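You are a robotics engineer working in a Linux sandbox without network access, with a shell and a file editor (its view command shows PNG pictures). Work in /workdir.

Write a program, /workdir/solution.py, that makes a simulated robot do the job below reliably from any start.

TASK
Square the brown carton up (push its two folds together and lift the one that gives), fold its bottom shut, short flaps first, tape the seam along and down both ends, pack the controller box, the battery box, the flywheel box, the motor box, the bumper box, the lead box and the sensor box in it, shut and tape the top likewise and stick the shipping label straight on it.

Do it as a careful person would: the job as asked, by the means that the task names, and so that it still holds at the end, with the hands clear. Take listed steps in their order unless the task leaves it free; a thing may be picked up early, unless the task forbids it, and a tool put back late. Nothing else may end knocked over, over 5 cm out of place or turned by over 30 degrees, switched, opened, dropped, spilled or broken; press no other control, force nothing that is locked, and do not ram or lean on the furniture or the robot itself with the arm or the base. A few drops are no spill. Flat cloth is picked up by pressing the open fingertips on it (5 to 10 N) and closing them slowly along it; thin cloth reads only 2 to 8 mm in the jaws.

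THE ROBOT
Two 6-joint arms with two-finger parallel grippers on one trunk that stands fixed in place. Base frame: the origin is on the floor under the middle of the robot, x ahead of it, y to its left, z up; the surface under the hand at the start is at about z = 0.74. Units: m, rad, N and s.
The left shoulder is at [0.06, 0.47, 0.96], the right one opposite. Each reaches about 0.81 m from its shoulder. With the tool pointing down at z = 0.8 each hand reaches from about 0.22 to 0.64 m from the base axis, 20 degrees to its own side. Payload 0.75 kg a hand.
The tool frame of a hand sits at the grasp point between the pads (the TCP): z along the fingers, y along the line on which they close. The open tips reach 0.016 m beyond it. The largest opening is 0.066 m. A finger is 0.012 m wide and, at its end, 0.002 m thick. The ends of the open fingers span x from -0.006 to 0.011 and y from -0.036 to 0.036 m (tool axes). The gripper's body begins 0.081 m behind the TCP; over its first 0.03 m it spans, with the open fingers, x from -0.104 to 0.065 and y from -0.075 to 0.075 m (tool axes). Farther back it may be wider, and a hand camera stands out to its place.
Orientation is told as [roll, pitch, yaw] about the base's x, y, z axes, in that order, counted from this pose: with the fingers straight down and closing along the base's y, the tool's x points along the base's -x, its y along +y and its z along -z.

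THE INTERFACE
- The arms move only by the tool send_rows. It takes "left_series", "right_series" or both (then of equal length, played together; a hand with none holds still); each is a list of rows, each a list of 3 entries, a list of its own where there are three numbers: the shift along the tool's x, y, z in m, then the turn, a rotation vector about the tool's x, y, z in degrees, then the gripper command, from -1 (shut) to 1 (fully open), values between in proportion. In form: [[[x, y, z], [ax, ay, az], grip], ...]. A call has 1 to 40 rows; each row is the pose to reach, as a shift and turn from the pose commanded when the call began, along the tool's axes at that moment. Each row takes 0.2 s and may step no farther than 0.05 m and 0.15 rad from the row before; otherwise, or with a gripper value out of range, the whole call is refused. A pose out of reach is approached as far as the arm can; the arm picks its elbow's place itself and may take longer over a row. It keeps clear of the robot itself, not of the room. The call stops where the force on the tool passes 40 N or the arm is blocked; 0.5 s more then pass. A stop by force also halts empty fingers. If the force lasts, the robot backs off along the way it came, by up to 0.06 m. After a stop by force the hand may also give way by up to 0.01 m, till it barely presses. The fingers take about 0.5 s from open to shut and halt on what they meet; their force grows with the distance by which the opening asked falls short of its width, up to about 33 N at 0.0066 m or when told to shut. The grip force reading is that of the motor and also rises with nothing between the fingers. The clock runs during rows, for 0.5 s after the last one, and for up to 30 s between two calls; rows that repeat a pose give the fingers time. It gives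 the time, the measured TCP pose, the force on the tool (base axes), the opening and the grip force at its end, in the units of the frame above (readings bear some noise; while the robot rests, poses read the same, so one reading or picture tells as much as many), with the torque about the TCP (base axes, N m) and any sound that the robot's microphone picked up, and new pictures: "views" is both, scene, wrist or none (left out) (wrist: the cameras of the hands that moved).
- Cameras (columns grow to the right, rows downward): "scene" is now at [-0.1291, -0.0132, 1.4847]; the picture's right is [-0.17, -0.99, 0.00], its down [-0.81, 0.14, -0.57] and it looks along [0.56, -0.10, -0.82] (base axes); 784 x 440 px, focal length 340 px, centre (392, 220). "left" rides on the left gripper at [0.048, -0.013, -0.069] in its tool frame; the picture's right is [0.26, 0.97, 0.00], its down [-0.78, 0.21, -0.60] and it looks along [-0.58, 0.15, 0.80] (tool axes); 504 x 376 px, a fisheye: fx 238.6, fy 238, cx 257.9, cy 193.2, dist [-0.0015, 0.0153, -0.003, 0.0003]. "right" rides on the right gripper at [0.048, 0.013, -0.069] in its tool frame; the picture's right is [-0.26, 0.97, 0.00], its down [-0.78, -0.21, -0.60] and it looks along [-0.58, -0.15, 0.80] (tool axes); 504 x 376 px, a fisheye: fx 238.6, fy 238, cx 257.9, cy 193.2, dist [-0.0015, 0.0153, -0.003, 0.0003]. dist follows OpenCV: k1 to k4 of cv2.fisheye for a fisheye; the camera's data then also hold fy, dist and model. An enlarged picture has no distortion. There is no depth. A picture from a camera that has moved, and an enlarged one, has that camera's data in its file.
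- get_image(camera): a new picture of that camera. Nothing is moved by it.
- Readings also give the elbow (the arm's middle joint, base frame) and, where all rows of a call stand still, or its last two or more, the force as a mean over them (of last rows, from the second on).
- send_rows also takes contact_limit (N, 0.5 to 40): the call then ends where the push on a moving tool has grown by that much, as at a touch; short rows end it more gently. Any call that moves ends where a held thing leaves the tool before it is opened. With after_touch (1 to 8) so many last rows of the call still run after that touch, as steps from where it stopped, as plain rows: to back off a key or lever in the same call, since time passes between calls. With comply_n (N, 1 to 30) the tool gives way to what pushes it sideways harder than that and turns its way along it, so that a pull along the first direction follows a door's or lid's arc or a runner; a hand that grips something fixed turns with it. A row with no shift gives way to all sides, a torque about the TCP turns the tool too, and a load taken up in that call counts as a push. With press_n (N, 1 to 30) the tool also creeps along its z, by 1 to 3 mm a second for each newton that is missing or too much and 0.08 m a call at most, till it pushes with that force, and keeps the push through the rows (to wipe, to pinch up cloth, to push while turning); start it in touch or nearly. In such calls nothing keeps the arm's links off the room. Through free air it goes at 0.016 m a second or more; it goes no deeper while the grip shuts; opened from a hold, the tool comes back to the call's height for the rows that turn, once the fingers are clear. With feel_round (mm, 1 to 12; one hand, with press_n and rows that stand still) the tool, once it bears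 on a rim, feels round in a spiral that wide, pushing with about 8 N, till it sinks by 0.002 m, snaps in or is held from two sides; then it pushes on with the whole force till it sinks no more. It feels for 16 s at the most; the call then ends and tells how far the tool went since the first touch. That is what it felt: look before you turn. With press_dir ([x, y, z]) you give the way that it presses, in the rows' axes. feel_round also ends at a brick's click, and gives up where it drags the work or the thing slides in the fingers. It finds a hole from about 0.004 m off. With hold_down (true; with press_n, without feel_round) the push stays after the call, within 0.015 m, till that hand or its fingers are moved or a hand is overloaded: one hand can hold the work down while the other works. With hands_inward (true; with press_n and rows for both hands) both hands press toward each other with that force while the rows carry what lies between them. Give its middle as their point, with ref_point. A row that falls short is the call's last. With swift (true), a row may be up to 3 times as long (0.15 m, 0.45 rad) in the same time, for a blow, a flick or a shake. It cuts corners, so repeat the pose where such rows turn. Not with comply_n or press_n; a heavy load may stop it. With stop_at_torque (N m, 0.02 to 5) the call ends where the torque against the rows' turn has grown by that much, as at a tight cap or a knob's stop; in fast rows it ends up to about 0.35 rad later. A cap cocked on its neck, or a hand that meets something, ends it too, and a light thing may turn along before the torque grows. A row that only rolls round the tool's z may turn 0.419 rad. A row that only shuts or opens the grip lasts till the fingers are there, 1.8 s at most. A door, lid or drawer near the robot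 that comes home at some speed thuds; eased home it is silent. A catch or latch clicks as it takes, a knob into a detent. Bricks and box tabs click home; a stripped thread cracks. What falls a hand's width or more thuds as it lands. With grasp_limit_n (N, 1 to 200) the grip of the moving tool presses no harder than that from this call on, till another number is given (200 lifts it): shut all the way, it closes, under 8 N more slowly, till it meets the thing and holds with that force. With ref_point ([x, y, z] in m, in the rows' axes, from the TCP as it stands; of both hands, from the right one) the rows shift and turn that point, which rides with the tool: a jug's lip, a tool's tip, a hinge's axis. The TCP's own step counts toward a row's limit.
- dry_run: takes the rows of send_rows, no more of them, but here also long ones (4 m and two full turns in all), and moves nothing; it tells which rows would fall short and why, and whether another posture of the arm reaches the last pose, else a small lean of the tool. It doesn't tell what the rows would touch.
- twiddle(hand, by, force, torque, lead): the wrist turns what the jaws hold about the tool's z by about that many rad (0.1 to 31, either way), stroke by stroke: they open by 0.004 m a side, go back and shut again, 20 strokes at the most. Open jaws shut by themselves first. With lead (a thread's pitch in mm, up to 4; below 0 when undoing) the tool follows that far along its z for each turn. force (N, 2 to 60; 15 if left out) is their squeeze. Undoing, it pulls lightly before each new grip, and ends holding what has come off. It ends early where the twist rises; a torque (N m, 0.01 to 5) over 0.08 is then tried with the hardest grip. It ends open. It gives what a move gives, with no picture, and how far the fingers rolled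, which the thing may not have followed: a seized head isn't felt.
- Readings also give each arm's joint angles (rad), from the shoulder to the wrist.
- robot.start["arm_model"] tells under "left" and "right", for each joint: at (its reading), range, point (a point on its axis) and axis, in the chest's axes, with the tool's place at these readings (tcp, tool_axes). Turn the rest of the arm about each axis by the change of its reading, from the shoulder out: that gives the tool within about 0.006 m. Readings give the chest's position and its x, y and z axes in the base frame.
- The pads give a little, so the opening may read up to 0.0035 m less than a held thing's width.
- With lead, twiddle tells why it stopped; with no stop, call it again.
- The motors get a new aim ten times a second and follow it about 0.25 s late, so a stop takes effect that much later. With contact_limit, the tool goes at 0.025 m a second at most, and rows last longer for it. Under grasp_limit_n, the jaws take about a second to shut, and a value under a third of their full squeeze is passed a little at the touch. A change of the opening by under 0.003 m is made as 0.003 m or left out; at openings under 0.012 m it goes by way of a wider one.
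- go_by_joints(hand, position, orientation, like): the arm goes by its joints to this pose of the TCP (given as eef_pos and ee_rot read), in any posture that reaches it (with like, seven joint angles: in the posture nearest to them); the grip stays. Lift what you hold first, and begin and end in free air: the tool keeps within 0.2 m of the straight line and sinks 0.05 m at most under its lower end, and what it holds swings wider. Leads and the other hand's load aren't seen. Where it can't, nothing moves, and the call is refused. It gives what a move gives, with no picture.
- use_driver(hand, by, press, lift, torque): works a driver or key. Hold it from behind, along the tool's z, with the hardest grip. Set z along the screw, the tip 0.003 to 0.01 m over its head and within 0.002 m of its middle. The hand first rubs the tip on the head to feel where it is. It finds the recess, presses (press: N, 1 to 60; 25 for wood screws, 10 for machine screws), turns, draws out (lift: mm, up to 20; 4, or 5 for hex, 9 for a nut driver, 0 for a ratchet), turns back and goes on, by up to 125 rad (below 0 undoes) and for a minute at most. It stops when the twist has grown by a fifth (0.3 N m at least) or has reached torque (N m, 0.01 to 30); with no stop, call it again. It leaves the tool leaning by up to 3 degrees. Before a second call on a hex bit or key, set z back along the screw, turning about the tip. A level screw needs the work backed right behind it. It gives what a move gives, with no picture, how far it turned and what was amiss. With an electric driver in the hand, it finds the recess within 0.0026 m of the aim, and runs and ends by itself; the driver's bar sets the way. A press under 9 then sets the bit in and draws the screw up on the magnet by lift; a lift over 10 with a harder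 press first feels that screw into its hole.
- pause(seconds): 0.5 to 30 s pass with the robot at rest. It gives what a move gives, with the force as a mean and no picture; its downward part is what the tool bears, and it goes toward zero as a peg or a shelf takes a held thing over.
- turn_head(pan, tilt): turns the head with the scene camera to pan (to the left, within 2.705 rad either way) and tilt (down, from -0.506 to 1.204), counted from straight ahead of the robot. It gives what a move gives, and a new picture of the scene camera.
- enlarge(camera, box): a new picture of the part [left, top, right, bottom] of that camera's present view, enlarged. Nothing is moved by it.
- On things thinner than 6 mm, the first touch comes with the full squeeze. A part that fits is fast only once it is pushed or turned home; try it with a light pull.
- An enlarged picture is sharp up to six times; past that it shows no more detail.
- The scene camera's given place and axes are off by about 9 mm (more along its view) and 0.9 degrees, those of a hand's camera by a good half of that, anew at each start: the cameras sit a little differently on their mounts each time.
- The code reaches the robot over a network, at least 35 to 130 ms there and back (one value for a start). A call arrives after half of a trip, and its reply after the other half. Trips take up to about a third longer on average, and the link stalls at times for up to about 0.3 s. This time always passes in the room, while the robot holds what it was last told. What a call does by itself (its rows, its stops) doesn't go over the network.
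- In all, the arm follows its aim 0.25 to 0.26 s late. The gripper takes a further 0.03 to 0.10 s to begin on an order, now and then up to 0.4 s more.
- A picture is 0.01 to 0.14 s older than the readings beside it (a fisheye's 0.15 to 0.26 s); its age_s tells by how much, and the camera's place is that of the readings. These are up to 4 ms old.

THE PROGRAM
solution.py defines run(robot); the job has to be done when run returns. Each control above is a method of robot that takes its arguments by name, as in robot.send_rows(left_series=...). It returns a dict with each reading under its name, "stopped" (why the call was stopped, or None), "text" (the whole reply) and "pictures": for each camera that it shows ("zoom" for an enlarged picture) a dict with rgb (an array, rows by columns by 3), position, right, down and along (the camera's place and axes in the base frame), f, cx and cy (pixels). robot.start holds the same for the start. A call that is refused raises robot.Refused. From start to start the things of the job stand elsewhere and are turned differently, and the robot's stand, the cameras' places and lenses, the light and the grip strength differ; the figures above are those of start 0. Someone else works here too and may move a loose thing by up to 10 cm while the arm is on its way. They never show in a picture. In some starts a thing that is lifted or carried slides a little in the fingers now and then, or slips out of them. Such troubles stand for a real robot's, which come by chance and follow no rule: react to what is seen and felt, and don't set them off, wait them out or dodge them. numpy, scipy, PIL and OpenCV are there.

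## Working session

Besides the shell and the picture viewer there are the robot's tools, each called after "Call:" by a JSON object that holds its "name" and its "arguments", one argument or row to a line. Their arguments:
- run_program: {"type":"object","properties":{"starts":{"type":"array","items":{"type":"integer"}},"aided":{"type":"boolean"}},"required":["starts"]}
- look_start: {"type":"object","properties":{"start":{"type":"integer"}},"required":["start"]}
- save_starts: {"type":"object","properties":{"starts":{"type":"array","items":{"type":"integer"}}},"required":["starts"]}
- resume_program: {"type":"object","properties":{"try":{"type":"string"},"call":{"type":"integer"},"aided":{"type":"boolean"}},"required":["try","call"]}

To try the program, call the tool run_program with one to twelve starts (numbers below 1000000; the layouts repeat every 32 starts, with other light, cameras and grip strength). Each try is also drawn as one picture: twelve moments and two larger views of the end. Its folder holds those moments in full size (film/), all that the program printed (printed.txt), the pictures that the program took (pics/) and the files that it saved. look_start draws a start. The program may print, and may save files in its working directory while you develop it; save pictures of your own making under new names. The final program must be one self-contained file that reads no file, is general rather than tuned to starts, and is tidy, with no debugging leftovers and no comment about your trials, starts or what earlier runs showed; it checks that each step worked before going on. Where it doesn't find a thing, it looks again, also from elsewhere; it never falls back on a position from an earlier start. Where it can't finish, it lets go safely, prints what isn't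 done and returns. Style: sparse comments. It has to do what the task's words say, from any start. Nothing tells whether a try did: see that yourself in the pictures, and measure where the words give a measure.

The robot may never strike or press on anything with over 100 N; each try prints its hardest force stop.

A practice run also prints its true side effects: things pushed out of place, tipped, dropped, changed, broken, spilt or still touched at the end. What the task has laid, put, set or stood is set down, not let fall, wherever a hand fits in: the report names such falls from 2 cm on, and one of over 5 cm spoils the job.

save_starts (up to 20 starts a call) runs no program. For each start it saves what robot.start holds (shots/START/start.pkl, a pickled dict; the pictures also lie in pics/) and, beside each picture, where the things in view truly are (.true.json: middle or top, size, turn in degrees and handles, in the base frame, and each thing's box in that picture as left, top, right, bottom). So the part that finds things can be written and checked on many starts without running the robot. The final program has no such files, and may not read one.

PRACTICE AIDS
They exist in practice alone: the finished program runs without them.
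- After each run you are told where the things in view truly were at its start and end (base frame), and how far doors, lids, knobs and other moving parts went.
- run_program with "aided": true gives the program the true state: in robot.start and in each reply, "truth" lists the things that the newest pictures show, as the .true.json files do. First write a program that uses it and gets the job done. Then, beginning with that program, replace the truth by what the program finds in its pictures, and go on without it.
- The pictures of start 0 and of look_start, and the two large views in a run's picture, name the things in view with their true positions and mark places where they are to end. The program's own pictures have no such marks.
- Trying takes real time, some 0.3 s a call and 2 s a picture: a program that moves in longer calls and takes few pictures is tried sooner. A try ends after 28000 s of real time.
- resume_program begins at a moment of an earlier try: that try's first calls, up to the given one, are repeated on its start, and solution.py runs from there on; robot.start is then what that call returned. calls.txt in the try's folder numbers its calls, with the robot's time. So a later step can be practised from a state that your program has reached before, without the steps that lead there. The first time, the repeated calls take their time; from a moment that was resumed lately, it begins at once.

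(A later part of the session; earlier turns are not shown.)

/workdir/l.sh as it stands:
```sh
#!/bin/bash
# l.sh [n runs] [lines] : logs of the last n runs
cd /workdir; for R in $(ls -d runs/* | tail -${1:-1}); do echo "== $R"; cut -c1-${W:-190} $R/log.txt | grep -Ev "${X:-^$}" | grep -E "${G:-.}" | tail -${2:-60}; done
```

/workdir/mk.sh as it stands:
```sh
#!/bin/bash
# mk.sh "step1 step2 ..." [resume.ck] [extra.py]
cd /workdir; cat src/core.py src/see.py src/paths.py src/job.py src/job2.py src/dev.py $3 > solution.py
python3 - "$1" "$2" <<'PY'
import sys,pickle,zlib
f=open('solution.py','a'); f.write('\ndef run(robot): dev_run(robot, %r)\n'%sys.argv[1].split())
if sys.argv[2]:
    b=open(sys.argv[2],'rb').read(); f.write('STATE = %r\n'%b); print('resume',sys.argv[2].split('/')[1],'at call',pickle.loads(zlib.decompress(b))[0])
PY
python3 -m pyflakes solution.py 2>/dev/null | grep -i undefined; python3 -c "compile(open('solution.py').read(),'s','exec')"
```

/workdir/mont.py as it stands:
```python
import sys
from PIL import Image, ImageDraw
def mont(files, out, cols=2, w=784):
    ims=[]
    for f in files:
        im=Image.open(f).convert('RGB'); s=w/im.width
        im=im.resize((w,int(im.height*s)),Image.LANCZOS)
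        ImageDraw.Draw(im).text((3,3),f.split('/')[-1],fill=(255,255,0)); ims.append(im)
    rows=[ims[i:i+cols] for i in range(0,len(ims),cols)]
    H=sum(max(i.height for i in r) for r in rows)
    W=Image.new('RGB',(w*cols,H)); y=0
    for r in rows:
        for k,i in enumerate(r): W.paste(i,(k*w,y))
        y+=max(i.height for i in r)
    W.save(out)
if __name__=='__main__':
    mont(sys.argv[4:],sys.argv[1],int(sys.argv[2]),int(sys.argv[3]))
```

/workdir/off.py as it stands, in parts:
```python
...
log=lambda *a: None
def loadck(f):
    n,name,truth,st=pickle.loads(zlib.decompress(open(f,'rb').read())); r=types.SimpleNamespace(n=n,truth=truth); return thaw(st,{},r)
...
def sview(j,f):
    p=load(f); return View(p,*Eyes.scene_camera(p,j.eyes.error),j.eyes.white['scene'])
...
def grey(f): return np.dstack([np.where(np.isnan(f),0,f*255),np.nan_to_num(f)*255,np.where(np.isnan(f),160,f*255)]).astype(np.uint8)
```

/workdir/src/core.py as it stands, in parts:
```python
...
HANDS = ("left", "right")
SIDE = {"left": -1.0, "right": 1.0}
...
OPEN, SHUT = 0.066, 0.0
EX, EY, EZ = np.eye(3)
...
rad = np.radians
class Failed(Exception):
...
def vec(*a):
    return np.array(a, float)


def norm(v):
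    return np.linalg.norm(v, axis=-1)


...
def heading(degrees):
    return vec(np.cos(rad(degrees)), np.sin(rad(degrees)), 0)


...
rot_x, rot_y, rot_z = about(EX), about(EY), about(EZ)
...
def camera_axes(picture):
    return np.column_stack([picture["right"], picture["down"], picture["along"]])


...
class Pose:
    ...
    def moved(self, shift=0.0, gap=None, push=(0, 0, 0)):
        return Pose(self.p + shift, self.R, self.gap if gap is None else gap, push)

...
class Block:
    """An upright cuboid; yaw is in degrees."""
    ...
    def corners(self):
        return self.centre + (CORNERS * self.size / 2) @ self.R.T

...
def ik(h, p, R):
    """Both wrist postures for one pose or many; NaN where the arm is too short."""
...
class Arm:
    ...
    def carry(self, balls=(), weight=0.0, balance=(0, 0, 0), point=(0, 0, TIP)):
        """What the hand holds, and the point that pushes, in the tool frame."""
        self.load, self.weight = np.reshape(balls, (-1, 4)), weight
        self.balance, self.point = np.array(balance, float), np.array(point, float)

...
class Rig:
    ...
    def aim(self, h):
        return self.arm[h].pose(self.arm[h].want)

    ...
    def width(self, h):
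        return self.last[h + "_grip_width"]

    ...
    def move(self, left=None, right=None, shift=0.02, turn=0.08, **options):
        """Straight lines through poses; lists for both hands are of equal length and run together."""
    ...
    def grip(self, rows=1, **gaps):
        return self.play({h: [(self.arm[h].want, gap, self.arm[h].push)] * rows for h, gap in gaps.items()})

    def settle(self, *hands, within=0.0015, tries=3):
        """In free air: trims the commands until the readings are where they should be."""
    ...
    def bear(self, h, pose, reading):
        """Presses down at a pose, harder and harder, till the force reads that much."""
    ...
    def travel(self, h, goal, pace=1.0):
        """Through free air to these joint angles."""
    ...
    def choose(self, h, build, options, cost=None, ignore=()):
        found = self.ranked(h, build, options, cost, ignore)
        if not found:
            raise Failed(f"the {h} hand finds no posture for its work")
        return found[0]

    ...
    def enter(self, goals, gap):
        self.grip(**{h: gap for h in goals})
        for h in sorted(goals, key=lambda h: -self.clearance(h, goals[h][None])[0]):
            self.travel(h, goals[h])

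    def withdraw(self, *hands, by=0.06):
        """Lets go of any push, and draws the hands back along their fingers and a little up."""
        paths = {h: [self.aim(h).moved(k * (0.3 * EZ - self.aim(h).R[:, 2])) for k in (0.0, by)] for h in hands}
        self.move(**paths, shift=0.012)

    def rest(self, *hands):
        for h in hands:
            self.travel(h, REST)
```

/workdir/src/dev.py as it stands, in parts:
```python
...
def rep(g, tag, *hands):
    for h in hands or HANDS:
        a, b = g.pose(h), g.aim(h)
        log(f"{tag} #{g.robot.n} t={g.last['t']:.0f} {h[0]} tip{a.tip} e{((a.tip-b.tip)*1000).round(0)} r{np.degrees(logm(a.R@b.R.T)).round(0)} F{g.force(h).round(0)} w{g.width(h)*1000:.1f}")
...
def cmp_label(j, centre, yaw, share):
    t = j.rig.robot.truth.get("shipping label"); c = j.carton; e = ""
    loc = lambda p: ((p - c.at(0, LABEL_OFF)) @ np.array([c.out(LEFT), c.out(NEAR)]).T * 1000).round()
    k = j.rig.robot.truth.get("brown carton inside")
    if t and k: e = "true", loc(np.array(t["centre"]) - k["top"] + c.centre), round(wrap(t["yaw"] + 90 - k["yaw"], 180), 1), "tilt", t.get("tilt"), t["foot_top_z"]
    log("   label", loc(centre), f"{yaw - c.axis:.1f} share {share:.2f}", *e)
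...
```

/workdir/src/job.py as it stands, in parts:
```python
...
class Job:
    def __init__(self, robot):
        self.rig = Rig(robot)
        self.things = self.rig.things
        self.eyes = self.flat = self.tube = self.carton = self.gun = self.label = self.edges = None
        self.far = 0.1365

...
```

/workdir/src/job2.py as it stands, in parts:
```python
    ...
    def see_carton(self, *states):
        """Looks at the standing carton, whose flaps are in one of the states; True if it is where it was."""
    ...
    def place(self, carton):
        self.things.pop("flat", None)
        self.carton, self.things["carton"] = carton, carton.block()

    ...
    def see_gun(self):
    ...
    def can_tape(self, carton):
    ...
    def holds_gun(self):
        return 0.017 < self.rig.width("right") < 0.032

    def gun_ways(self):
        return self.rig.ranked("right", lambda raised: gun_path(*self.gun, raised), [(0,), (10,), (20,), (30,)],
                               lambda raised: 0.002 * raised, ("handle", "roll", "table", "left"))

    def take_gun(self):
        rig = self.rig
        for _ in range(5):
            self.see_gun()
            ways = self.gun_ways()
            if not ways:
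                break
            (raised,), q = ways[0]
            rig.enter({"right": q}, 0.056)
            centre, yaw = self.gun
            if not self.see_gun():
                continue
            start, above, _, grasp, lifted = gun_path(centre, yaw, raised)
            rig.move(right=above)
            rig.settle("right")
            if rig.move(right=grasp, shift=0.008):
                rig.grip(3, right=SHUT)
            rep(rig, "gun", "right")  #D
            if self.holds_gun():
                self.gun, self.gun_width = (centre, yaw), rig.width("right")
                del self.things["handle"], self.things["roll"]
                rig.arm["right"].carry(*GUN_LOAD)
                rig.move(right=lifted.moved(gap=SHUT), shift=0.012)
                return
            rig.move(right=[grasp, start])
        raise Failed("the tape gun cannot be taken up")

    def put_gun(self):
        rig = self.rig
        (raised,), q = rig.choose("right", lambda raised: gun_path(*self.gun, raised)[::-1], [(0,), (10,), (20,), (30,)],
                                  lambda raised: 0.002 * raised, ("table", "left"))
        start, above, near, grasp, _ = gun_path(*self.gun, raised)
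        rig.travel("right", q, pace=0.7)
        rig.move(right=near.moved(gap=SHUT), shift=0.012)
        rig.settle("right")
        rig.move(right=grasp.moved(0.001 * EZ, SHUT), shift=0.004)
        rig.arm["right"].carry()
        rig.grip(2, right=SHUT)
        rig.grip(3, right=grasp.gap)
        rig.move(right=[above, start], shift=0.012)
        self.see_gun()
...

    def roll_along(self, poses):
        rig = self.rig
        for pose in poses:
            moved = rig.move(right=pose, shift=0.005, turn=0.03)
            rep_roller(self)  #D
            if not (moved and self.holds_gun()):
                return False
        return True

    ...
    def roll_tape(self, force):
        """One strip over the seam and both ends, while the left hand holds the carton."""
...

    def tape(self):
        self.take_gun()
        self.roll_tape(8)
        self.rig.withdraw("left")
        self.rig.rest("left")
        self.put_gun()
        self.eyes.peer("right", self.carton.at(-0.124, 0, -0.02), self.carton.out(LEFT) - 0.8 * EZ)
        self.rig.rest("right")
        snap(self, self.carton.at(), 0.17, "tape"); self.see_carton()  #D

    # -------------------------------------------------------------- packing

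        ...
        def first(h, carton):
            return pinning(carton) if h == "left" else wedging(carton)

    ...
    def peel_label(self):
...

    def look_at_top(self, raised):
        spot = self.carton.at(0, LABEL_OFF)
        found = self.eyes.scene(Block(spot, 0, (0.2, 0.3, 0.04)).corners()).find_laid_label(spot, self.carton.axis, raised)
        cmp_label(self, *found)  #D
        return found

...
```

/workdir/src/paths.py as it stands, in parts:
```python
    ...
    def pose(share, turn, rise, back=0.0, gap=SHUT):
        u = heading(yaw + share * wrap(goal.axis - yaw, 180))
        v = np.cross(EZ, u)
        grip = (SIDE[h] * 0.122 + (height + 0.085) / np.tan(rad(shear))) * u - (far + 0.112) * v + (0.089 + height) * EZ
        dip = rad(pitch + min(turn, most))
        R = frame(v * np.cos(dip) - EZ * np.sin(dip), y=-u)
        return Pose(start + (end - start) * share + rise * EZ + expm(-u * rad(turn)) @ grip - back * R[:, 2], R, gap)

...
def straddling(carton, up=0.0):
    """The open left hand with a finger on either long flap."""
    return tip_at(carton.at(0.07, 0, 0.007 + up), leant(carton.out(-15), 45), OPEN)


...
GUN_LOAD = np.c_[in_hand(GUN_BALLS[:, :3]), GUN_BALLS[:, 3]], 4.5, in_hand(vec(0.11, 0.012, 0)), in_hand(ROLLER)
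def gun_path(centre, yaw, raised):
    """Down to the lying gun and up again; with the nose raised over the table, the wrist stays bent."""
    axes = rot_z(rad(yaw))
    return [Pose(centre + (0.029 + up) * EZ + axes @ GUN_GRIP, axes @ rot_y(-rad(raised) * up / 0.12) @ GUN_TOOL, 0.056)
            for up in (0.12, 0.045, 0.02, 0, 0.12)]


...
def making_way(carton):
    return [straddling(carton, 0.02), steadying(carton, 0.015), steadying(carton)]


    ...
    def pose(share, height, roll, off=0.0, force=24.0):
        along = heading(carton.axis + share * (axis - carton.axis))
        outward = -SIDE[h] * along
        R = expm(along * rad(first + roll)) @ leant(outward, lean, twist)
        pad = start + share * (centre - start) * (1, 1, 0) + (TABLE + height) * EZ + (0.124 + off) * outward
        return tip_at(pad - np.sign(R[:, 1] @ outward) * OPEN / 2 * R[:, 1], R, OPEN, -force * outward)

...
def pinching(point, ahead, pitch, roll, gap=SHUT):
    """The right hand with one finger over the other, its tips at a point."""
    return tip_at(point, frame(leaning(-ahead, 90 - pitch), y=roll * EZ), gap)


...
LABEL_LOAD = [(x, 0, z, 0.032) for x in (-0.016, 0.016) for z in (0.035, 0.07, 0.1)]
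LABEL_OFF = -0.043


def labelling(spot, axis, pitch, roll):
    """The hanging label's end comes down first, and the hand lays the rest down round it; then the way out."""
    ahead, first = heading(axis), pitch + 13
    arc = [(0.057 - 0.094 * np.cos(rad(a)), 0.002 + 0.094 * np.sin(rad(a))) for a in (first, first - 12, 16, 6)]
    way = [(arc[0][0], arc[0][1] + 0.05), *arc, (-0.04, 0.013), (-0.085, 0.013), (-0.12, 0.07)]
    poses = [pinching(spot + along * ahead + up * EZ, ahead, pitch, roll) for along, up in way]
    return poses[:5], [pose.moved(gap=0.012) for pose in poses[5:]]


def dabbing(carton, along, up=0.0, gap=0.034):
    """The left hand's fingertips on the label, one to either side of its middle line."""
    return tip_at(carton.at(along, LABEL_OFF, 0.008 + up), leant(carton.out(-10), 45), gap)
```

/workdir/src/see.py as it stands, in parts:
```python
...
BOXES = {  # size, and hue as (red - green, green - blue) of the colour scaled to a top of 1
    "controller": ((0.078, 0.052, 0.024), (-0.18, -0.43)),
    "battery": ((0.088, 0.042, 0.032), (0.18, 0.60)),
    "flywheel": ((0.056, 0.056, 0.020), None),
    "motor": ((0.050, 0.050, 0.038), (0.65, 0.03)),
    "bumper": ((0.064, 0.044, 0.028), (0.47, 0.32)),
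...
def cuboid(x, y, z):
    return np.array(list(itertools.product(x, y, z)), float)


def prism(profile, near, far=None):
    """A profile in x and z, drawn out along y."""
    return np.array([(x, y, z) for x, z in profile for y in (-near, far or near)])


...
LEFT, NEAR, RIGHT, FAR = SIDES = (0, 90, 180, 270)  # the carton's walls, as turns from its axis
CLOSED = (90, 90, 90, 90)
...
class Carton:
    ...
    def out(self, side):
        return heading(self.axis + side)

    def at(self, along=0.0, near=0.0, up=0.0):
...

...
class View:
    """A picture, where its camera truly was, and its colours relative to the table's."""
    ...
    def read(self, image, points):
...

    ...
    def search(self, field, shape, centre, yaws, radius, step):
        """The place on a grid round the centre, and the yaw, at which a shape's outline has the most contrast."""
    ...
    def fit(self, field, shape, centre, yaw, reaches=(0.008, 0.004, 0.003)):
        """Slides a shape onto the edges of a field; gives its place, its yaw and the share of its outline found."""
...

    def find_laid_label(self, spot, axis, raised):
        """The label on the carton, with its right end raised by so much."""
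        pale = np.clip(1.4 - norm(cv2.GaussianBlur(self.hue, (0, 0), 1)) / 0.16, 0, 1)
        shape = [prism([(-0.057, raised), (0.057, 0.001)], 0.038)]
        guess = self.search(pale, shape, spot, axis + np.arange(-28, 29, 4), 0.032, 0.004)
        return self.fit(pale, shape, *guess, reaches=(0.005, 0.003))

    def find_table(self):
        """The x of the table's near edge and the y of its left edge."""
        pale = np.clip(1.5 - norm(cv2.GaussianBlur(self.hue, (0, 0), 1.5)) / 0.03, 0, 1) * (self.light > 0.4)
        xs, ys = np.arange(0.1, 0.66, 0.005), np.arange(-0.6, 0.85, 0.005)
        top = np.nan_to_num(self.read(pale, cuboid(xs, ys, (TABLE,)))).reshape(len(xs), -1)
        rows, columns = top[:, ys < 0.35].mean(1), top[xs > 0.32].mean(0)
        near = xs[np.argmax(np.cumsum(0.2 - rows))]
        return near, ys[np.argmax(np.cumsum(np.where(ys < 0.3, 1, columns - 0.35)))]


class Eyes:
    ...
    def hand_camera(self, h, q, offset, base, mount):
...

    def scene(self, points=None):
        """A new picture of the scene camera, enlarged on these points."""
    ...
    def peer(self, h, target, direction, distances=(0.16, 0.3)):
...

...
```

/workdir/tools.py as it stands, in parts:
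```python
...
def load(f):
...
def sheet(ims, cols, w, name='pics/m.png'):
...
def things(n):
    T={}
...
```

```bash
cd /workdir && ./l.sh 1 50; ls runs/088_start0/pics/*png | tail -15 | awk 'NR==2||NR==6||NR==7||NR==9||NR==13||NR==15' | xargs python3 mont.py pics/m.png 3 480
```

```text
== runs/088_start0
peel (22, 1)
pinch #674 t=1436 r tip[ 0.645 -0.331  0.824] e[ 2. -0.  4.] r[-0. -0.  0.] F[-12.  -2.  10.] w0.1
   carton [ 0.348 -0.174] 134 (90, 90, 90, 90) share 0.85 err [5. 1.] 0 tilt None bb90 bt90 bw92 fb90 ft90 lb90 lt90 lw88 rb90 rt90 rw88
   carton [ 0.35  -0.174] 134 (90, 90, 90, 90) share 0.59 err [7. 1.] 0 tilt None bb90 bt90 bw92 fb90 ft90 lb90 lt90 lw88 rb90 rt90 rw88
lay (28, 1)
   label [6. 5.] -0.0 share 0.83 true [4. 2.] 1.0 tilt 1 [0.844, 0.863]
   label [4. 2.] 1.0 share 0.81 true [5. 2.] 1.0 tilt 0 [0.844, 0.863]
CK laid #688 t=1482
dab #692 t=1487 l tip[ 0.352 -0.11   0.854] e[2. 2. 1.] r[-0. -0.  0.] F[-2.  2. 14.] w34.1
   label [4. 2.] 1.1 share 0.62 true [4. 1.] 1.0 tilt 0 [0.844, 0.863]
dab #696 t=1491 l tip[ 0.364 -0.124  0.854] e[1. 1. 1.] r[-0. -0. -0.] F[-3.  3. 17.] w34.1
   label [3. 1.] 1.2 share 0.54 true [5. 2.] 1.0 tilt 0 [0.844, 0.863]
dab #700 t=1495 l tip[ 0.375 -0.137  0.854] e[0. 0. 1.] r[-0. -0. -0.] F[-1.  2. 15.] w34.1
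   label [3. 1.] 0.8 share 0.55 true [5. 2.] 1.0 tilt 0 [0.844, 0.863]
dab #704 t=1499 l tip[ 0.388 -0.15   0.854] e[0. 0. 1.] r[-0. -0. -0.] F[-2.  2. 14.] w34.1
   label [3. 0.] 1.6 share 0.63 true [5. 2.] 1.0 tilt 0 [0.844, 0.863]
away #707 t=1502 r tip[ 0.412 -0.172  0.856] e[ 0. -0. -2.] r[-0. -0.  0.] F[-3. -0.  1.] w12.0
   label [ 2. -1.] 0.1 share 0.55 true [4. 2.] 1.0 tilt 0 [0.844, 0.856]
away #709 t=1506 r tip[ 0.444 -0.205  0.857] e[ 1. -1. -1.] r[-0. -0.  0.] F[-3. -1.  0.] w12.0
   label [6. 1.] 0.5 share 0.55 true [2. 2.] 1.0 tilt 0 [0.844, 0.849]
away #711 t=1510 r tip[ 0.469 -0.228  0.915] e[1. 1. 0.] r[-0. -0. -0.] F[-0.  0. -1.] w12.0
   label [7. 1.] 0.4 share 0.59 true [2. 2.] 1.0 tilt 0 [0.844, 0.848]
dab #716 t=1517 l tip[ 0.397 -0.16   0.854] e[0. 0. 1.] r[-0. -0. -0.] F[-3.  2. 16.] w33.9
   label [ 1. -1.] 1.8 share 0.65 true [2. 2.] 1.0 tilt 0 [0.844, 0.847]
dab #720 t=1521 l tip[ 0.405 -0.169  0.855] e[-0.  0.  2.] r[-0. -0.  0.] F[-2.  2. 15.] w33.8
   label [ 2. -1.] 1.7 share 0.65 true [2. 2.] 1.0 tilt 0 [0.844, 0.845]
dab #724 t=1525 l tip[ 0.414 -0.179  0.854] e[-0. -0.  1.] r[ 0. -0. -0.] F[-4.  5. 13.] w34.1
   label [ 2. -1.] 1.8 share 0.57 true [2. 2.] 1.0 tilt 0 [0.844, 0.845]
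   carton [ 0.353 -0.173] 135 (90, 90, 90, 90) share 0.87 err [4. 2.] 0 tilt None bb90 bt90 bw92 fb90 ft90 lb90 lt90 lw88 rb90 rt90 rw88
   label [3. 2.] 0.4 share 0.99 true [1. 2.] 1.0 tilt 0 [0.844, 0.845]
CK stick_label #729 t=1535
DONE
```

View /workdir/pics/m.png

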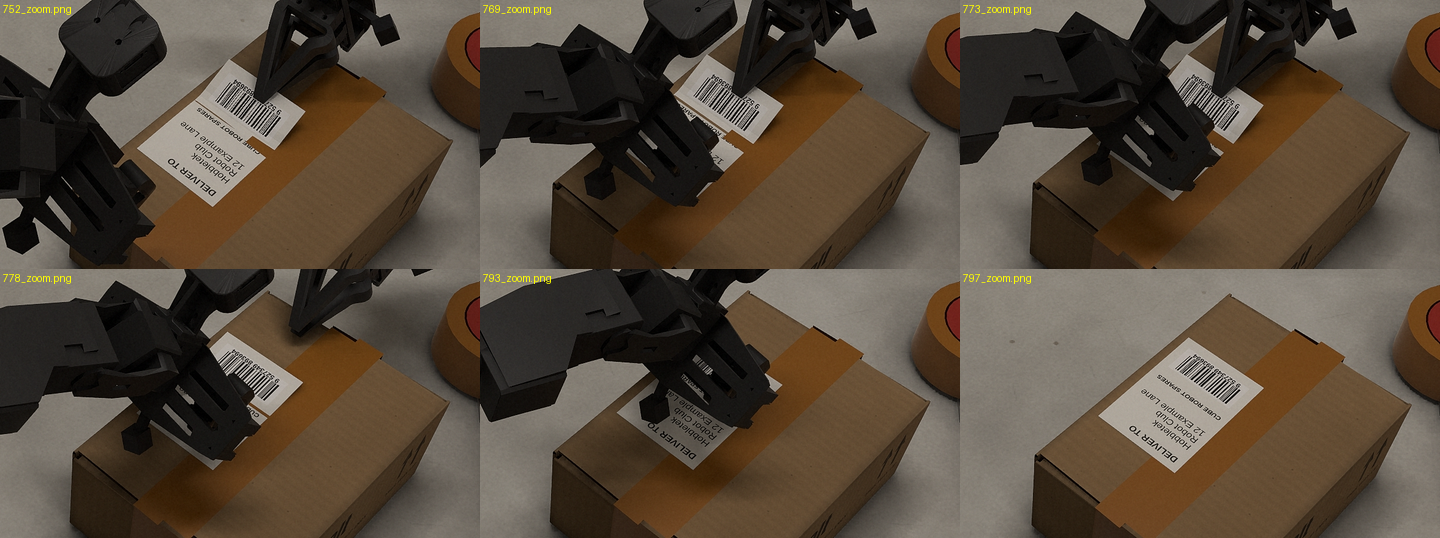

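```bash
cd /workdir && python3 - <<'E'
s=open('src/paths.py').read()
i=s.index('def labelling('); k=s.index('def dabbing')
s=s[:i]+'''def label_profile(pitch, droop, up=0.0):
    """The held label from the side, with its free end where it belongs: that end, its bend, the fingertips, the held end."""
    end = vec(0.057, up)
    bend = end + 0.069 * heading(180 - droop)[:2]
    return [end, bend, bend + 0.028 * heading(180 - pitch)[:2], bend + 0.045 * heading(180 - pitch)[:2]]


def labelling(spot, axis, pitch, roll):
    """The hanging label's end comes down first, and the hand lays the rest down round it; then the way out."""
    ahead, droop = heading(axis), pitch + 13
    way = [label_profile(pitch, *k)[2] for k in ((droop, 0.05), (droop, 0.016), (droop, 0), (droop - 14, 0), (13, 0), (0, -0.001))]
    poses = [pinching(spot + along * ahead + up * EZ, ahead, pitch, roll) for along, up in way + [(-0.04, 0.013), (-0.085, 0.013), (-0.12, 0.07)]]
    return poses[:6], [pose.moved(gap=0.012) for pose in poses[6:]]


'''+s[k:]
open('src/paths.py','w').write(s)
s=open('src/see.py').read()
a=s.index('    def find_laid_label'); b=s.index('    def find_table')
s=s[:a]+'''    def find_label_over(self, spot, axis, profile):
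        """The label, of this shape from the side, on or over the carton."""
        pale = np.clip(1.4 - norm(cv2.GaussianBlur(self.hue, (0, 0), 1)) / 0.16, 0, 1)
        shape = [prism(profile, 0.038)]
        guess = self.search(pale, shape, spot, axis + np.arange(-28, 29, 4), 0.032, 0.004)
        return self.fit(pale, shape, *guess, reaches=(0.005, 0.003))

'''+s[b:]
open('src/see.py','w').write(s)
s=open('src/job2.py').read()
a=s.index('    def look_at_top')
s=s[:a]+'''    def sight_label(self, profile):
        spot = self.carton.at(0, LABEL_OFF)
        found = self.eyes.scene(Block(spot + 0.03 * EZ, 0, (0.2, 0.3, 0.06)).corners()).find_label_over(spot, self.carton.axis, profile)
        cmp_label(self, *found)  #D
        return found

    def bring_label(self):
        """The right hand brings the label over the carton, and the left one waits beside it."""
        rig = self.rig
        for _ in range(4):
            self.see_carton()
            carton = self.carton
            how, q = rig.choose("right", lambda *how: sum(labelling(carton.at(0, LABEL_OFF), carton.axis, *how), []),
                                itertools.product((28, 32, 36), (1, -1)), lambda pitch, roll: 0.01 * pitch, ("carton", "left"))
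            rig.travel("right", q, pace=0.6)
            waiting = [dabbing(carton, 0.12, 0.05), dabbing(carton, 0.05), dabbing(carton, -0.05)]
            rig.enter({"left": rig.choose("left", lambda: waiting, [()], ignore=("carton", "right"))[1]}, waiting[0].gap)
            if self.see_carton():
                self.place(carton)
                return how
            rig.rest("left")
        raise Failed("the carton does not stay in its place")

    def lay_label(self, pitch, roll):
        """Lines the label up by eye and lays it down; gives the hand's way out, or None if it has no label."""
        rig = self.rig
        goal = spot, axis = self.carton.at(0, LABEL_OFF), self.carton.axis
        for _ in range(4):
            lay, away = labelling(spot, axis, pitch, roll)
            rig.move(right=lay[1], shift=0.006)
            rig.settle("right")
            centre, yaw, share = self.sight_label(label_profile(pitch, pitch + 13, 0.016))
            if share < 0.3:
                rig.move(right=lay[0])
                return None
            if norm(centre - goal[0]) < 0.003 and abs(yaw - goal[1]) < 2:
                break
            spot, axis = goal[0] + rot_z(rad(goal[1] - yaw)) @ (spot - centre), axis + goal[1] - yaw
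        rig.move(right=lay[2:], shift=0.004)
        return away

    def dab(self, along, gap=0.034):
        rig = self.rig
        rig.move(left=[rig.aim("left").moved(0.01 * EZ), dabbing(self.carton, along, 0.01, gap)], shift=0.008)
        rig.bear("left", dabbing(self.carton, along, 0, gap), 11)

    def stick_label(self):
        rig, away = self.rig, None
        [self.things.pop(k, None) for k in BOXES]  #D
        for _ in range(3):
            self.peel_label()
            away = self.lay_label(*self.bring_label())
            rig.arm["right"].carry()
            if away:
                break
            rig.rest(*HANDS)
        else:
            raise Failed("the label does not come off its feeder")
        rig.move(left=dabbing(self.carton, 0.045, 0.02), shift=0.01)
        for along in (0.045, 0.018, -0.006):
            self.dab(along)
        rig.grip(3, right=away[0].gap)
        rig.move(right=away, shift=0.004)
        rig.rest("right")
        for along in (-0.022, -0.038):
            self.dab(along)
        for gap in (0.012, 0.036, 0.06):
            self.dab(-0.05, gap)
            rig.move(left=dabbing(self.carton, 0.052, 0, gap).moved(push=rig.arm["left"].push), shift=0.006)
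            rep(rig, "wiped", "left")  #D
        rig.withdraw("left")
        rig.rest("left")
        self.see_carton()
        centre, yaw, share = self.sight_label([(-0.057, 0), (0.057, 0)])
        if share < 0.6 or abs(yaw - self.carton.axis) > 6:
            raise Failed("the label does not lie flat and straight on the carton")
'''
open('src/job2.py','w').write(s)
E
./mk.sh "tape stick_label" runs/082_start0/tape.ck
ls runs/082_start0/pics/*png | tail -4
cat > /tmp/a.py <<'E'
exec(open('/workdir/off.py').read())
import glob
j=loadck('runs/082_start0/tape.ck'); g=j.rig; c=j.carton
fs=sorted(glob.glob('runs/082_start0/pics/*png'))[-4:]
v=sview(j,fs[-1])
def hue(v,P): return np.stack([v.read(v.hue[...,0],P),v.read(v.hue[...,1],P),v.read(v.light,P)],-1).round(2).tolist()
for w in (0.01,0.05): print('top',w,hue(v,np.array([c.at(a,w) for a in np.linspace(-.11,.11,5)])))
for w in (0.0,0.05): print('left',w,hue(v,np.array([c.at(.124,w,-d) for d in (.01,.02,.03,.04,.05,.06)])))
f=[x for x in fs if 'right' in x][-1]; p=load(f); v=View(p,white=j.eyes.white['right']); print(p['position'],p['along'],c.at(-.124))
import shutil
im=[np.clip(load(x)['rgb']*1.5,0,255).astype(np.uint8) for x in (f,fs[-1])]
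h=v.hue[...,1]; im.append(grey(np.clip((h-.15)/.3,0,1))); v=sview(j,fs[-1]); im.append(grey(np.clip((v.hue[...,1]-.15)/.3,0,1)))
sheet(im,2,520)
E
python3 /tmp/a.py
```

```text
resume 082_start0 at call 666
runs/082_start0/pics/724_zoom.png
runs/082_start0/pics/729_right.png
runs/082_start0/pics/731_zoom.png
runs/082_start0/pics/732_zoom.png
top 0.01 [[0.3499999940395355, 0.36000001430511475, 0.8299999833106995], [0.3400000035762787, 0.3499999940395355, 0.8399999737739563], [0.3400000035762787, 0.3499999940395355, 0.8299999833106995], [0.33000001311302185, 0.33000001311302185, 0.8299999833106995], [0.3100000023841858, 0.28999999165534973, 0.8299999833106995]]
top 0.05 [[0.1899999976158142, 0.20000000298023224, 0.7900000214576721], [0.1899999976158142, 0.2199999988079071, 0.75], [0.1899999976158142, 0.20999999344348907, 0.7599999904632568], [0.1899999976158142, 0.20999999344348907, 0.7699999809265137], [0.18000000715255737, 0.20999999344348907, 0.75]]
left 0.0 [[0.23999999463558197, 0.18000000715255737, 0.36000001430511475], [0.23999999463558197, 0.1899999976158142, 0.3799999952316284], [0.23000000417232513, 0.20000000298023224, 0.3700000047683716], [0.23000000417232513, 0.18000000715255737, 0.3799999952316284], [0.23000000417232513, 0.20000000298023224, 0.3700000047683716], [0.28999999165534973, 0.20999999344348907, 0.3499999940395355]]
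left 0.05 [[0.23000000417232513, 0.27000001072883606, 0.2800000011920929], [0.20000000298023224, 0.28999999165534973, 0.27000001072883606], [0.23999999463558197, 0.25999999046325684, 0.27000001072883606], [0.30000001192092896, 0.25999999046325684, 0.2199999988079071], [0.28999999165534973, 0.3100000023841858, 0.20999999344348907], [0.30000001192092896, 0.28999999165534973, 0.20000000298023224]]
[ 0.499 -0.344  0.988] [-0.268  0.209 -0.94 ] [ 0.434 -0.262  0.845]
```

View /workdir/pics/m.png

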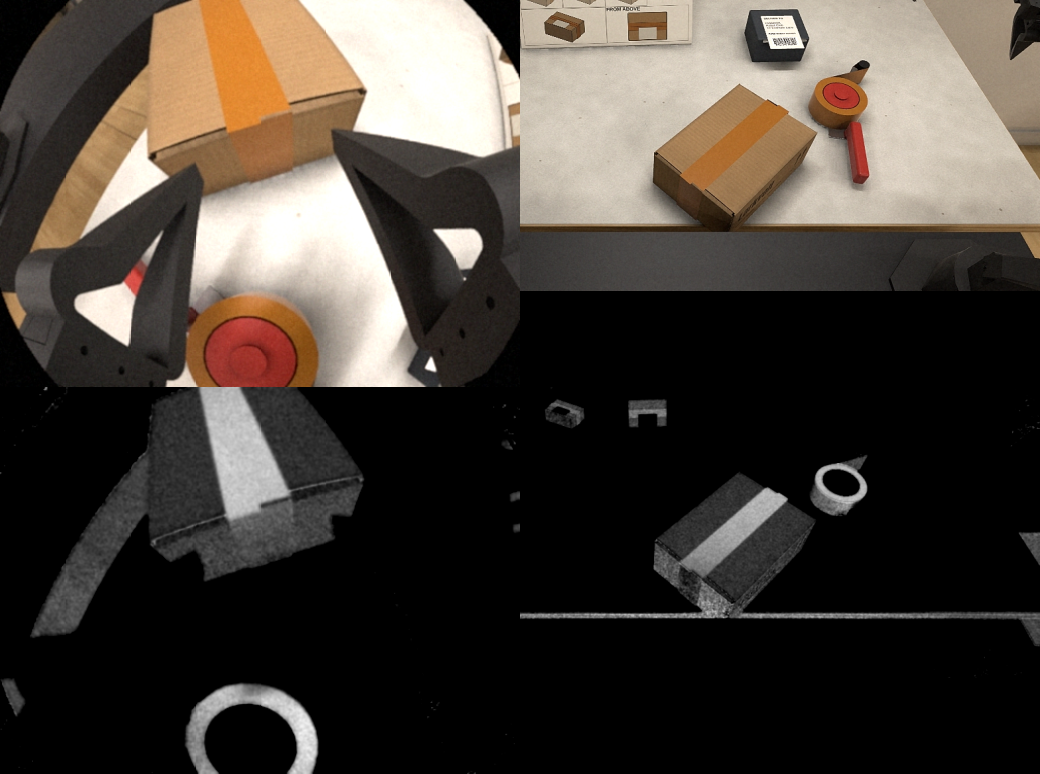

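Call:
{"name": "resume_program", "arguments": {
  "try": "082_start0",
  "call": 666,
  "aided": true
}}

```text
start 0: the program ran to its end; ended at 1550 s after 56 calls; force stops 0; side effects: sp carton left is still touched; picture: runs/089_start0/film.png
truly, at the start (base frame, m): controller box middle [0.504, 0.351, 0.752], turned -90.0 degrees; brown carton inside top [0.357, -0.026, 0.828], turned -94.0 degrees; battery box middle [0.346, 0.275, 0.756], turned 169.0 degrees; flywheel box middle [0.573, -0.086, 0.75], turned 89.0 degrees; motor box middle [0.469, 0.225, 0.759], turned -131.0 degrees; bumper box middle [0.613, 0.326, 0.754], turned -10.0 degrees; lead box middle [0.589, -0.2, 0.753], turned 131.0 degrees; sensor box middle [0.63, 0.07, 0.751], turned 156.0 degrees; shipping label middle [0.682, -0.331, 0.815], turned -88.0 degrees; brown carton front bottom flap middle [0.308, -0.022, 0.742], turned to 0.0 degrees (shut 90.0, open 0.0); brown carton back bottom flap middle [0.295, -0.191, 0.752], turned to 0.0 degrees (shut 90.0, open 0.0); brown carton left bottom flap middle [0.315, 0.013, 0.749], turned to 0.0 degrees (shut 90.0, open 0.0); brown carton back wall middle [0.388, -0.199, 0.752], turned to 178.0 degrees (shut 90.0, open 0.0); brown carton left wall middle [0.404, 0.006, 0.749], turned to 2.0 degrees (shut 90.0, open 0.0); brown carton left top flap middle [0.494, -0.001, 0.749], turned to 0.0 degrees (shut 90.0, open 0.0); brown carton front top flap middle [0.495, -0.037, 0.742], turned to 0.0 degrees (shut 90.0, open 0.0)
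truly, at the end (base frame, m): brown carton middle [0.352, -0.025, 0.792], turned -25.0 degrees; shipping label middle [0.337, -0.063, 0.846], turned 66.0 degrees; red tape gun middle [0.464, -0.429, 0.769], turned -10.0 degrees
truly, parts that move: brown carton front bottom flap turns from 90 (shut) to 0 (open) degrees: 0 at the start, 0 to 0 on the way, 0 at the end; brown carton back bottom flap turns from 90 (shut) to 0 (open) degrees: 0 at the start, 0 to 0 on the way, 0 at the end; brown carton left bottom flap turns from 90 (shut) to 0 (open) degrees: 0 at the start, 0 to 0 on the way, 0 at the end; brown carton back wall turns from 90 (shut) to 0 (open) degrees: 178 at the start, 92 to 178 on the way, 92 at the end; brown carton left wall turns from 90 (shut) to 0 (open) degrees: 2 at the start, 2 to 88 on the way, 88 at the end; brown carton left top flap turns from 90 (shut) to 0 (open) degrees: 0 at the start, 0 to 90 on the way, 89.8 at the end; brown carton front top flap turns from 90 (shut) to 0 (open) degrees: 0 at the start, 0 to 90.3 on the way, 90.1 at the end; brown carton right top flap turns from 90 (shut) to 0 (open) degrees: 90 at the start, 89.9 to 90 on the way, 89.9 at the end
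```

```bash
cd /workdir && ./l.sh 1 50
```

```text
== runs/089_start0
peel (22, 1)
pinch #674 t=1437 r tip[ 0.645 -0.33   0.823] e[3. 1. 3.] r[-0. -1.  0.] F[-11.  -2.   9.] w0.0
   carton [ 0.348 -0.174] 134 (90, 90, 90, 90) share 0.85 err [5. 1.] 0 tilt None bb90 bt90 bw92 fb90 ft90 lb90 lt90 lw88 rb90 rt90 rw88
   carton [ 0.35  -0.174] 134 (90, 90, 90, 90) share 0.61 err [7. 1.] 0 tilt None bb90 bt90 bw92 fb90 ft90 lb90 lt90 lw88 rb90 rt90 rw88
   label [3. 3.] 0.8 share 0.55 true [10.  2.] 1.0 tilt 42 [0.853, 0.925]
   label [-1. -2.] -0.9 share 0.53 true [ 8. -2.] -1.0 tilt 41 [0.857, 0.927]
wiped #712 t=1523 l tip[ 0.345 -0.104  0.854] e[3. 3. 1.] r[ 0. -0. -0.] F[ 4. -5.  4.] w12.2
wiped #715 t=1532 l tip[ 0.346 -0.104  0.854] e[4. 3. 1.] r[ 0. -0.  0.] F[ 4. -5.  3.] w34.5
wiped #718 t=1541 l tip[ 0.347 -0.104  0.854] e[5. 3. 1.] r[-0. -0.  0.] F[ 4. -4.  4.] w60.3
   carton [ 0.32  -0.101] 156 (90, 90, 90, 90) share 0.79 err [-24.  75.] 22 tilt None bb90 bt90 bw92 fb90 ft90 lb90 lt90 lw88 rb90 rt90 rw88
   label [-4. -3.] -0.4 share 0.99 true [ 53. -57.] 22.0 tilt 0 [0.845, 0.847]
CK stick_label #722 t=1550
DONE
```

```bash
cd /workdir && python3 - <<'E'
s=open('src/job2.py').read()
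a=s.index('        for along in (-0.022, -0.038):'); b=s.index('        rig.withdraw("left")\n        rig.rest("left")\n        self.see_carton()\n        centre, yaw, share = self.sight_label([')
s=s[:a]+'''        for along in (-0.02, -0.035, -0.05):
            self.dab(along, 0.02)
        for along in np.linspace(-0.048, 0.048, 6):
            self.dab(along, 0.054)
'''+s[b:]
open('src/job2.py','w').write(s)
s=open('src/paths.py').read().replace('LABEL_OFF = -0.043','LABEL_OFF = -0.041'); open('src/paths.py','w').write(s)
s=open('src/see.py').read()
s=s.replace('''    def find_table(self):''','''    def stripe(self, points, along, across):
        """How much the colour at points of a line differs from that to either side, beyond the width of the tape."""
        def colour(off):
            patch = cuboid(np.linspace(-0.005, 0.005, 7), off + np.linspace(-0.004, 0.004, 7), (0,))[:, :2] @ np.array([along, across])
            logs = np.log([self.read(self.rgb[..., k], points[:, None] + patch).mean(1) for k in range(3)]).T
            return logs - logs.mean(1, keepdims=True)

        return np.nan_to_num(np.minimum(*(norm(colour(k * 0.009) - colour(k * 0.048)) for k in (-1, 1))))

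    def find_table(self):''')
open('src/see.py','w').write(s)
E
./mk.sh x
cat > /tmp/a.py <<'E'
exec(open('/workdir/off.py').read())
import glob
for ckf in ('082_start0/tape','065_start0/tape','080_start0/close_top','088_start0/stick_label'):
  try: j=loadck(f'runs/{ckf}.ck')
  except Exception as e: print(e); continue
  g=j.rig; c=j.carton
  fs=sorted(glob.glob(f'runs/{ckf.split("/")[0]}/pics/*png'))
  if '065' in ckf: print([f[-13:] for f in fs[-12:]]); continue
  v=sview(j,fs[-1-('088' in ckf)])
  print(ckf,'top',v.stripe(np.array([c.at(a) for a in np.linspace(-.11,.11,12)]),c.out(LEFT),c.out(NEAR)).round(2))
  print('left',v.stripe(np.array([c.at(.124,0,-d) for d in np.arange(.014,.1,.01)]),EZ,c.out(NEAR)).round(2))
  if '082' in ckf:
    p=load([x for x in fs if 'right' in x][-1]); a=g.arm['right']
    # camera pose from the read one
    R=camera_axes(p)@a.eye[1].T; P=p['position']-R@a.eye[0]; Q=ik('right',P,R); 
    for q in Q:
      v=View(p,*j.eyes.hand_camera('right',q,a.offset,a.base,a.mount),j.eyes.white['right'])
      print('right',v.stripe(np.array([c.at(-.124,0,-d) for d in np.arange(.014,.1,.01)]),EZ,c.out(NEAR)).round(2))
E
python3 /tmp/a.py
```

```text
082_start0/tape top [0.52 0.52 0.5  0.51 0.49 0.46 0.45 0.44 0.41 0.38 0.36 0.31]
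left [0.07 0.08 0.08 0.09 0.07 0.07 0.05 0.03 0.16]
right [0.19 0.17 0.16 0.14 0.12 0.13 0.11 0.09 0.09]
right [0.17 0.15 0.14 0.12 0.12 0.11 0.08 0.12 0.07]
['/292_zoom.png', '/293_zoom.png', '298_right.png', '/349_zoom.png', '354_right.png', '/356_zoom.png', '/357_zoom.png']
080_start0/close_top top [0.   0.13 0.49 0.49 0.49 0.48 0.45 0.43 0.39 0.36 0.33 0.28]
left [0.23 0.22 0.2  0.17 0.13 0.06 0.06 0.05 0.01]
088_start0/stick_label top [0.53 0.52 0.5  0.03 0.03 0.   0.01 0.01 0.01 0.4  0.36 0.32]
left [0.06 0.07 0.09 0.09 0.07 0.05 0.08 0.05 0.14]
```

```bash
cd /workdir && cat > /tmp/a.py <<'E'
exec(open('/workdir/off.py').read())
import glob
ims=[]
def rect(v,c,s):
    W,D=np.meshgrid(np.linspace(-.09,.09,180),np.linspace(-.005,.11,115)); P=c.at(s*.124)+W[...,None]*c.out(NEAR)-D[...,None]*EZ
    im=np.stack([np.nan_to_num(v.read(v.rgb[...,k],P)) for k in range(3)],-1); return np.clip(im*130/np.median(im[...,0]),0,255).astype(np.uint8)
for ckf,fs in (('082_start0/tape',['731_zoom','732_zoom','729_right']),('065_start0/tape',['356_zoom','357_zoom','354_right'])):
  j=loadck(f'runs/{ckf}.ck'); g=j.rig; c=j.carton
  for f in fs:
    f=f'runs/{ckf.split("/")[0]}/pics/{f}.png'
    if 'zoom' in f: ims.append(rect(sview(j,f),c,1))
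    else:
      p=load(f); a=g.arm['right']; R=camera_axes(p)@a.eye[1].T; P=p['position']-R@a.eye[0]; q=ik('right',P,R)[0]
      ims.append(rect(View(p,*j.eyes.hand_camera('right',q,a.offset,a.base,a.mount),j.eyes.white['right']),c,-1))
sheet(ims,3,360)
E
python3 /tmp/a.py
```

```text
(no output)
```

View /workdir/pics/m.png

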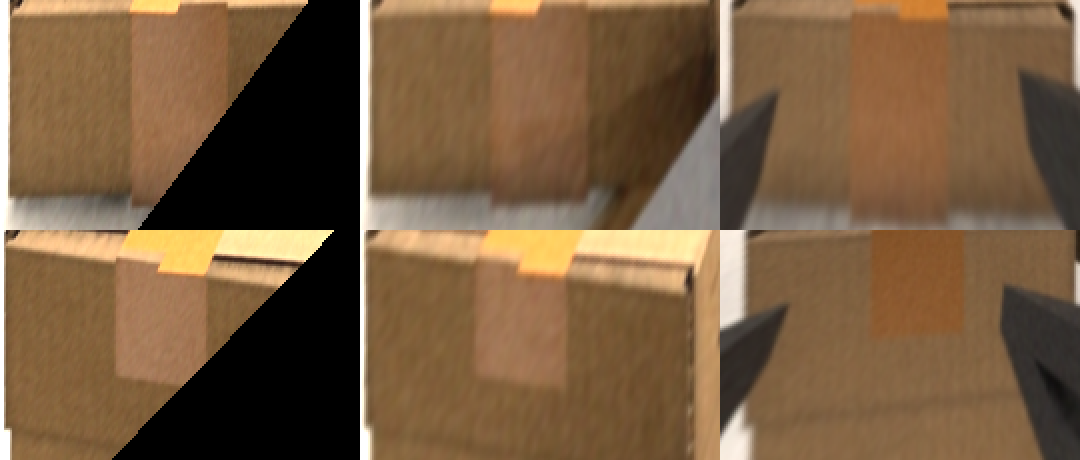

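```bash
cd /workdir && python3 - <<'E'
s=open('src/see.py').read()
a=s.index('    def stripe'); b=s.index('    def find_table')
s=s[:a]+'''    def stripe(self, points, along, across):
        """How clearly a band as wide as the tape stands out from the card at points of its middle line."""
        def colour(off):
            patch = cuboid(np.linspace(-0.005, 0.005, 7), off + np.linspace(-0.004, 0.004, 7), (0,))[:, :2] @ np.array([along, across])
            logs = np.log([self.read(self.rgb[..., k], points[:, None] + patch).mean(1) for k in range(3)]).T
            return logs - 0.5 * logs.mean(1, keepdims=True)

        steps = [[norm(colour(off + k * 0.015) - colour(off + k * 0.034)) for k in (-1, 1)] for off in np.linspace(-0.012, 0.012, 5)]
        return np.nan_to_num(np.fmin.reduce(steps, 1)).max(0)

'''+s[b:]
open('src/see.py','w').write(s)
E
./mk.sh x
cat > /tmp/a.py <<'E'
exec(open('/workdir/off.py').read())
for ckf,fs in (('082_start0/tape',['732_zoom','729_right']),('065_start0/tape',['357_zoom','354_right']),('080_start0/close_top',[])):
  j=loadck(f'runs/{ckf}.ck'); g=j.rig; c=j.carton
  for f in fs:
    f=f'runs/{ckf.split("/")[0]}/pics/{f}.png'
    if 'zoom' in f: v,s=sview(j,f),1; print('top',v.stripe(np.array([c.at(a) for a in np.linspace(-.11,.11,12)]),c.out(LEFT),c.out(NEAR)).round(2))
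    else:
      p=load(f); a=g.arm['right']; R=camera_axes(p)@a.eye[1].T; P=p['position']-R@a.eye[0]; q=ik('right',P,R)[0]
      v,s=View(p,*j.eyes.hand_camera('right',q,a.offset,a.base,a.mount),j.eyes.white['right']),-1
    print(s,v.stripe(np.array([c.at(s*.124,0,-d) for d in np.arange(.014,.11,.01)]),EZ,c.out(NEAR)).round(2))
E
python3 /tmp/a.py
```

```text
top [0.56 0.55 0.53 0.53 0.53 0.49 0.48 0.47 0.44 0.39 0.37 0.31]
1 [0.15 0.17 0.18 0.16 0.13 0.09 0.12 0.13 0.22 0.05]
-1 [0.2  0.17 0.15 0.15 0.12 0.12 0.12 0.11 0.12 0.25]
top [0.6  0.55 0.54 0.54 0.55 0.55 0.54 0.52 0.52 0.51 0.48 0.46]
1 [0.25 0.18 0.25 0.25 0.25 0.26 0.05 0.04 0.02 0.04]
-1 [0.32 0.29 0.28 0.21 0.02 0.01 0.01 0.01 0.02 0.01]
```

```bash
cd /workdir && python3 - <<'E'
s=open('src/job2.py').read()
a=s.index('    def tape(self):'); b=s.index('    # -------------------------------------------------------------- packing')
s=s[:a]+'''    def taped(self):
        """Whether tape is to be seen along the whole seam and down both ends."""
        self.see_carton(CLOSED, (87, 45, 87, 45), (87, 70, 87, 70), (60, 20, 60, 20))
        carton = self.carton
        if carton.angles != CLOSED:
            return False
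        ends = {h: np.array([carton.at(-0.124 * SIDE[h], 0, -down) for down in (0.02, 0.034)]) for h in HANDS}
        view = self.eyes.scene(Block(carton.at(), 0, (0.4, 0.4, 0.16)).corners())
        seam = view.stripe(np.array([carton.at(along) for along in np.linspace(-0.108, 0.108, 12)]), carton.out(LEFT), carton.out(NEAR))
        left = view.stripe(ends["left"], EZ, carton.out(NEAR))
        right = self.eyes.peer("right", ends["right"][0], carton.out(LEFT) - 0.8 * EZ).stripe(ends["right"], EZ, carton.out(NEAR))
        self.rig.rest("right")
        log("taped", seam.round(2), left.round(2), right.round(2))  #D
        return seam.min() > 0.15 and min(*left, *right) > 0.085

    def hold_again(self):
        """Puts the left hand back on flaps that a faulty strip keeps shut."""
        rig = self.rig
        for _ in range(4):
            path = [straddling(self.carton, 0.06), straddling(self.carton, 0.01)]
            rig.enter({"left": rig.choose("left", lambda: path + making_way(self.carton), [()], ignore=("carton",))[1]}, OPEN)
            if self.see_carton() and self.can_tape(self.carton):
                rig.move(left=path[1], shift=0.01)
                rig.bear("left", straddling(self.carton), 12)
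                return
        raise Failed("the carton is out of place for more tape")

    def tape(self, shut):
        """Tapes the flaps that the left hand holds, and once more if the strip is faulty."""
        rig = self.rig
        for force in (8, 10, 8, 11):
            self.take_gun()
            self.roll_tape(force)
            self.put_gun()
            rig.withdraw("left")
            rig.rest("left")
            if self.taped():
                return
            self.hold_again() if self.carton.angles == CLOSED else shut()
        raise Failed("the tape does not cover the seam and both ends")

    def tape_bottom(self):
        self.tape(self.close_bottom)

    def tape_top(self):
        self.tape(self.close_top)

'''+s[b:]
a=s.index('    def take_gun(self):'); b=s.index('    def roll_along')
s=s[:a]+'''    def take_gun(self):
        rig = self.rig
        for _ in range(6):
            self.see_gun()
            ways = self.gun_ways()
            if not ways:
                break
            (raised,), q = ways[0]
            rig.enter({"right": q}, 0.056)
            centre, yaw = self.gun
            if not self.see_gun():
                continue
            start, above, _, grasp, lifted = gun_path(centre, yaw, raised)
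            rig.move(right=above)
            rig.settle("right")
            if rig.move(right=grasp, shift=0.008):
                rig.grip(3, right=SHUT)
            rep(rig, "gun", "right")  #D
            if self.holds_gun():
                self.gun_home, self.gun_width = self.gun_home or (centre, yaw), rig.width("right")
                rig.arm["right"].carry(*GUN_LOAD)
                rig.move(right=lifted.moved(gap=SHUT), shift=0.012)
                if self.holds_gun():
                    del self.things["handle"], self.things["roll"]
                    return
                self.hand_is_empty("right")
            else:
                rig.move(right=[grasp, start])
        raise Failed("the tape gun cannot be taken up")

    def hand_is_empty(self, h):
        self.rig.arm[h].carry()
        self.rig.grip(2, **{h: OPEN})
        self.rig.rest(h)

    def put_gun(self):
        """Lays the gun back where it was taken from; if it has slipped out, takes it up again first."""
        rig = self.rig
        for _ in range(4):
            if not self.holds_gun():
                self.hand_is_empty("right")
                self.take_gun()
            (raised,), q = rig.choose("right", lambda raised: gun_path(*self.gun_home, raised)[::-1], [(0,), (10,), (20,), (30,)],
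                                      lambda raised: 0.002 * raised, ("table", "left"))
            start, above, near, grasp, _ = gun_path(*self.gun_home, raised)
            rig.travel("right", q, pace=0.7)
            rig.move(right=near.moved(gap=SHUT), shift=0.012)
            rig.settle("right")
            if self.holds_gun():
                rig.move(right=grasp.moved(0.001 * EZ, SHUT), shift=0.004)
                rig.arm["right"].carry()
                rig.grip(2, right=SHUT)
                rig.grip(3, right=grasp.gap)
                rig.move(right=[above, start], shift=0.012)
                self.gun, self.gun_home = self.gun_home, None
                self.see_gun()
                rig.rest("right")
                return
        raise Failed("the tape gun cannot be laid back")

'''+s[b:]
s=s.replace("        [self.things.pop(k, None) for k in BOXES]  #D\n","")
open('src/job2.py','w').write(s)
s=open('src/job.py').read()
s=s.replace("self.eyes = self.flat = self.tube = self.carton = self.gun = self.label = self.edges = None","self.eyes = self.edges = self.flat = self.tube = self.carton = self.label = None\n        self.gun = self.gun_home = self.gun_width = None")
open('src/job.py','w').write(s)
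E
echo 'calibrate survey clear square stand_up close_bottom tape_bottom lay_down turn_over pack close_top tape_top stick_label' > ALL
./mk.sh "$(cat ALL)"
```

```text
(no output)
```

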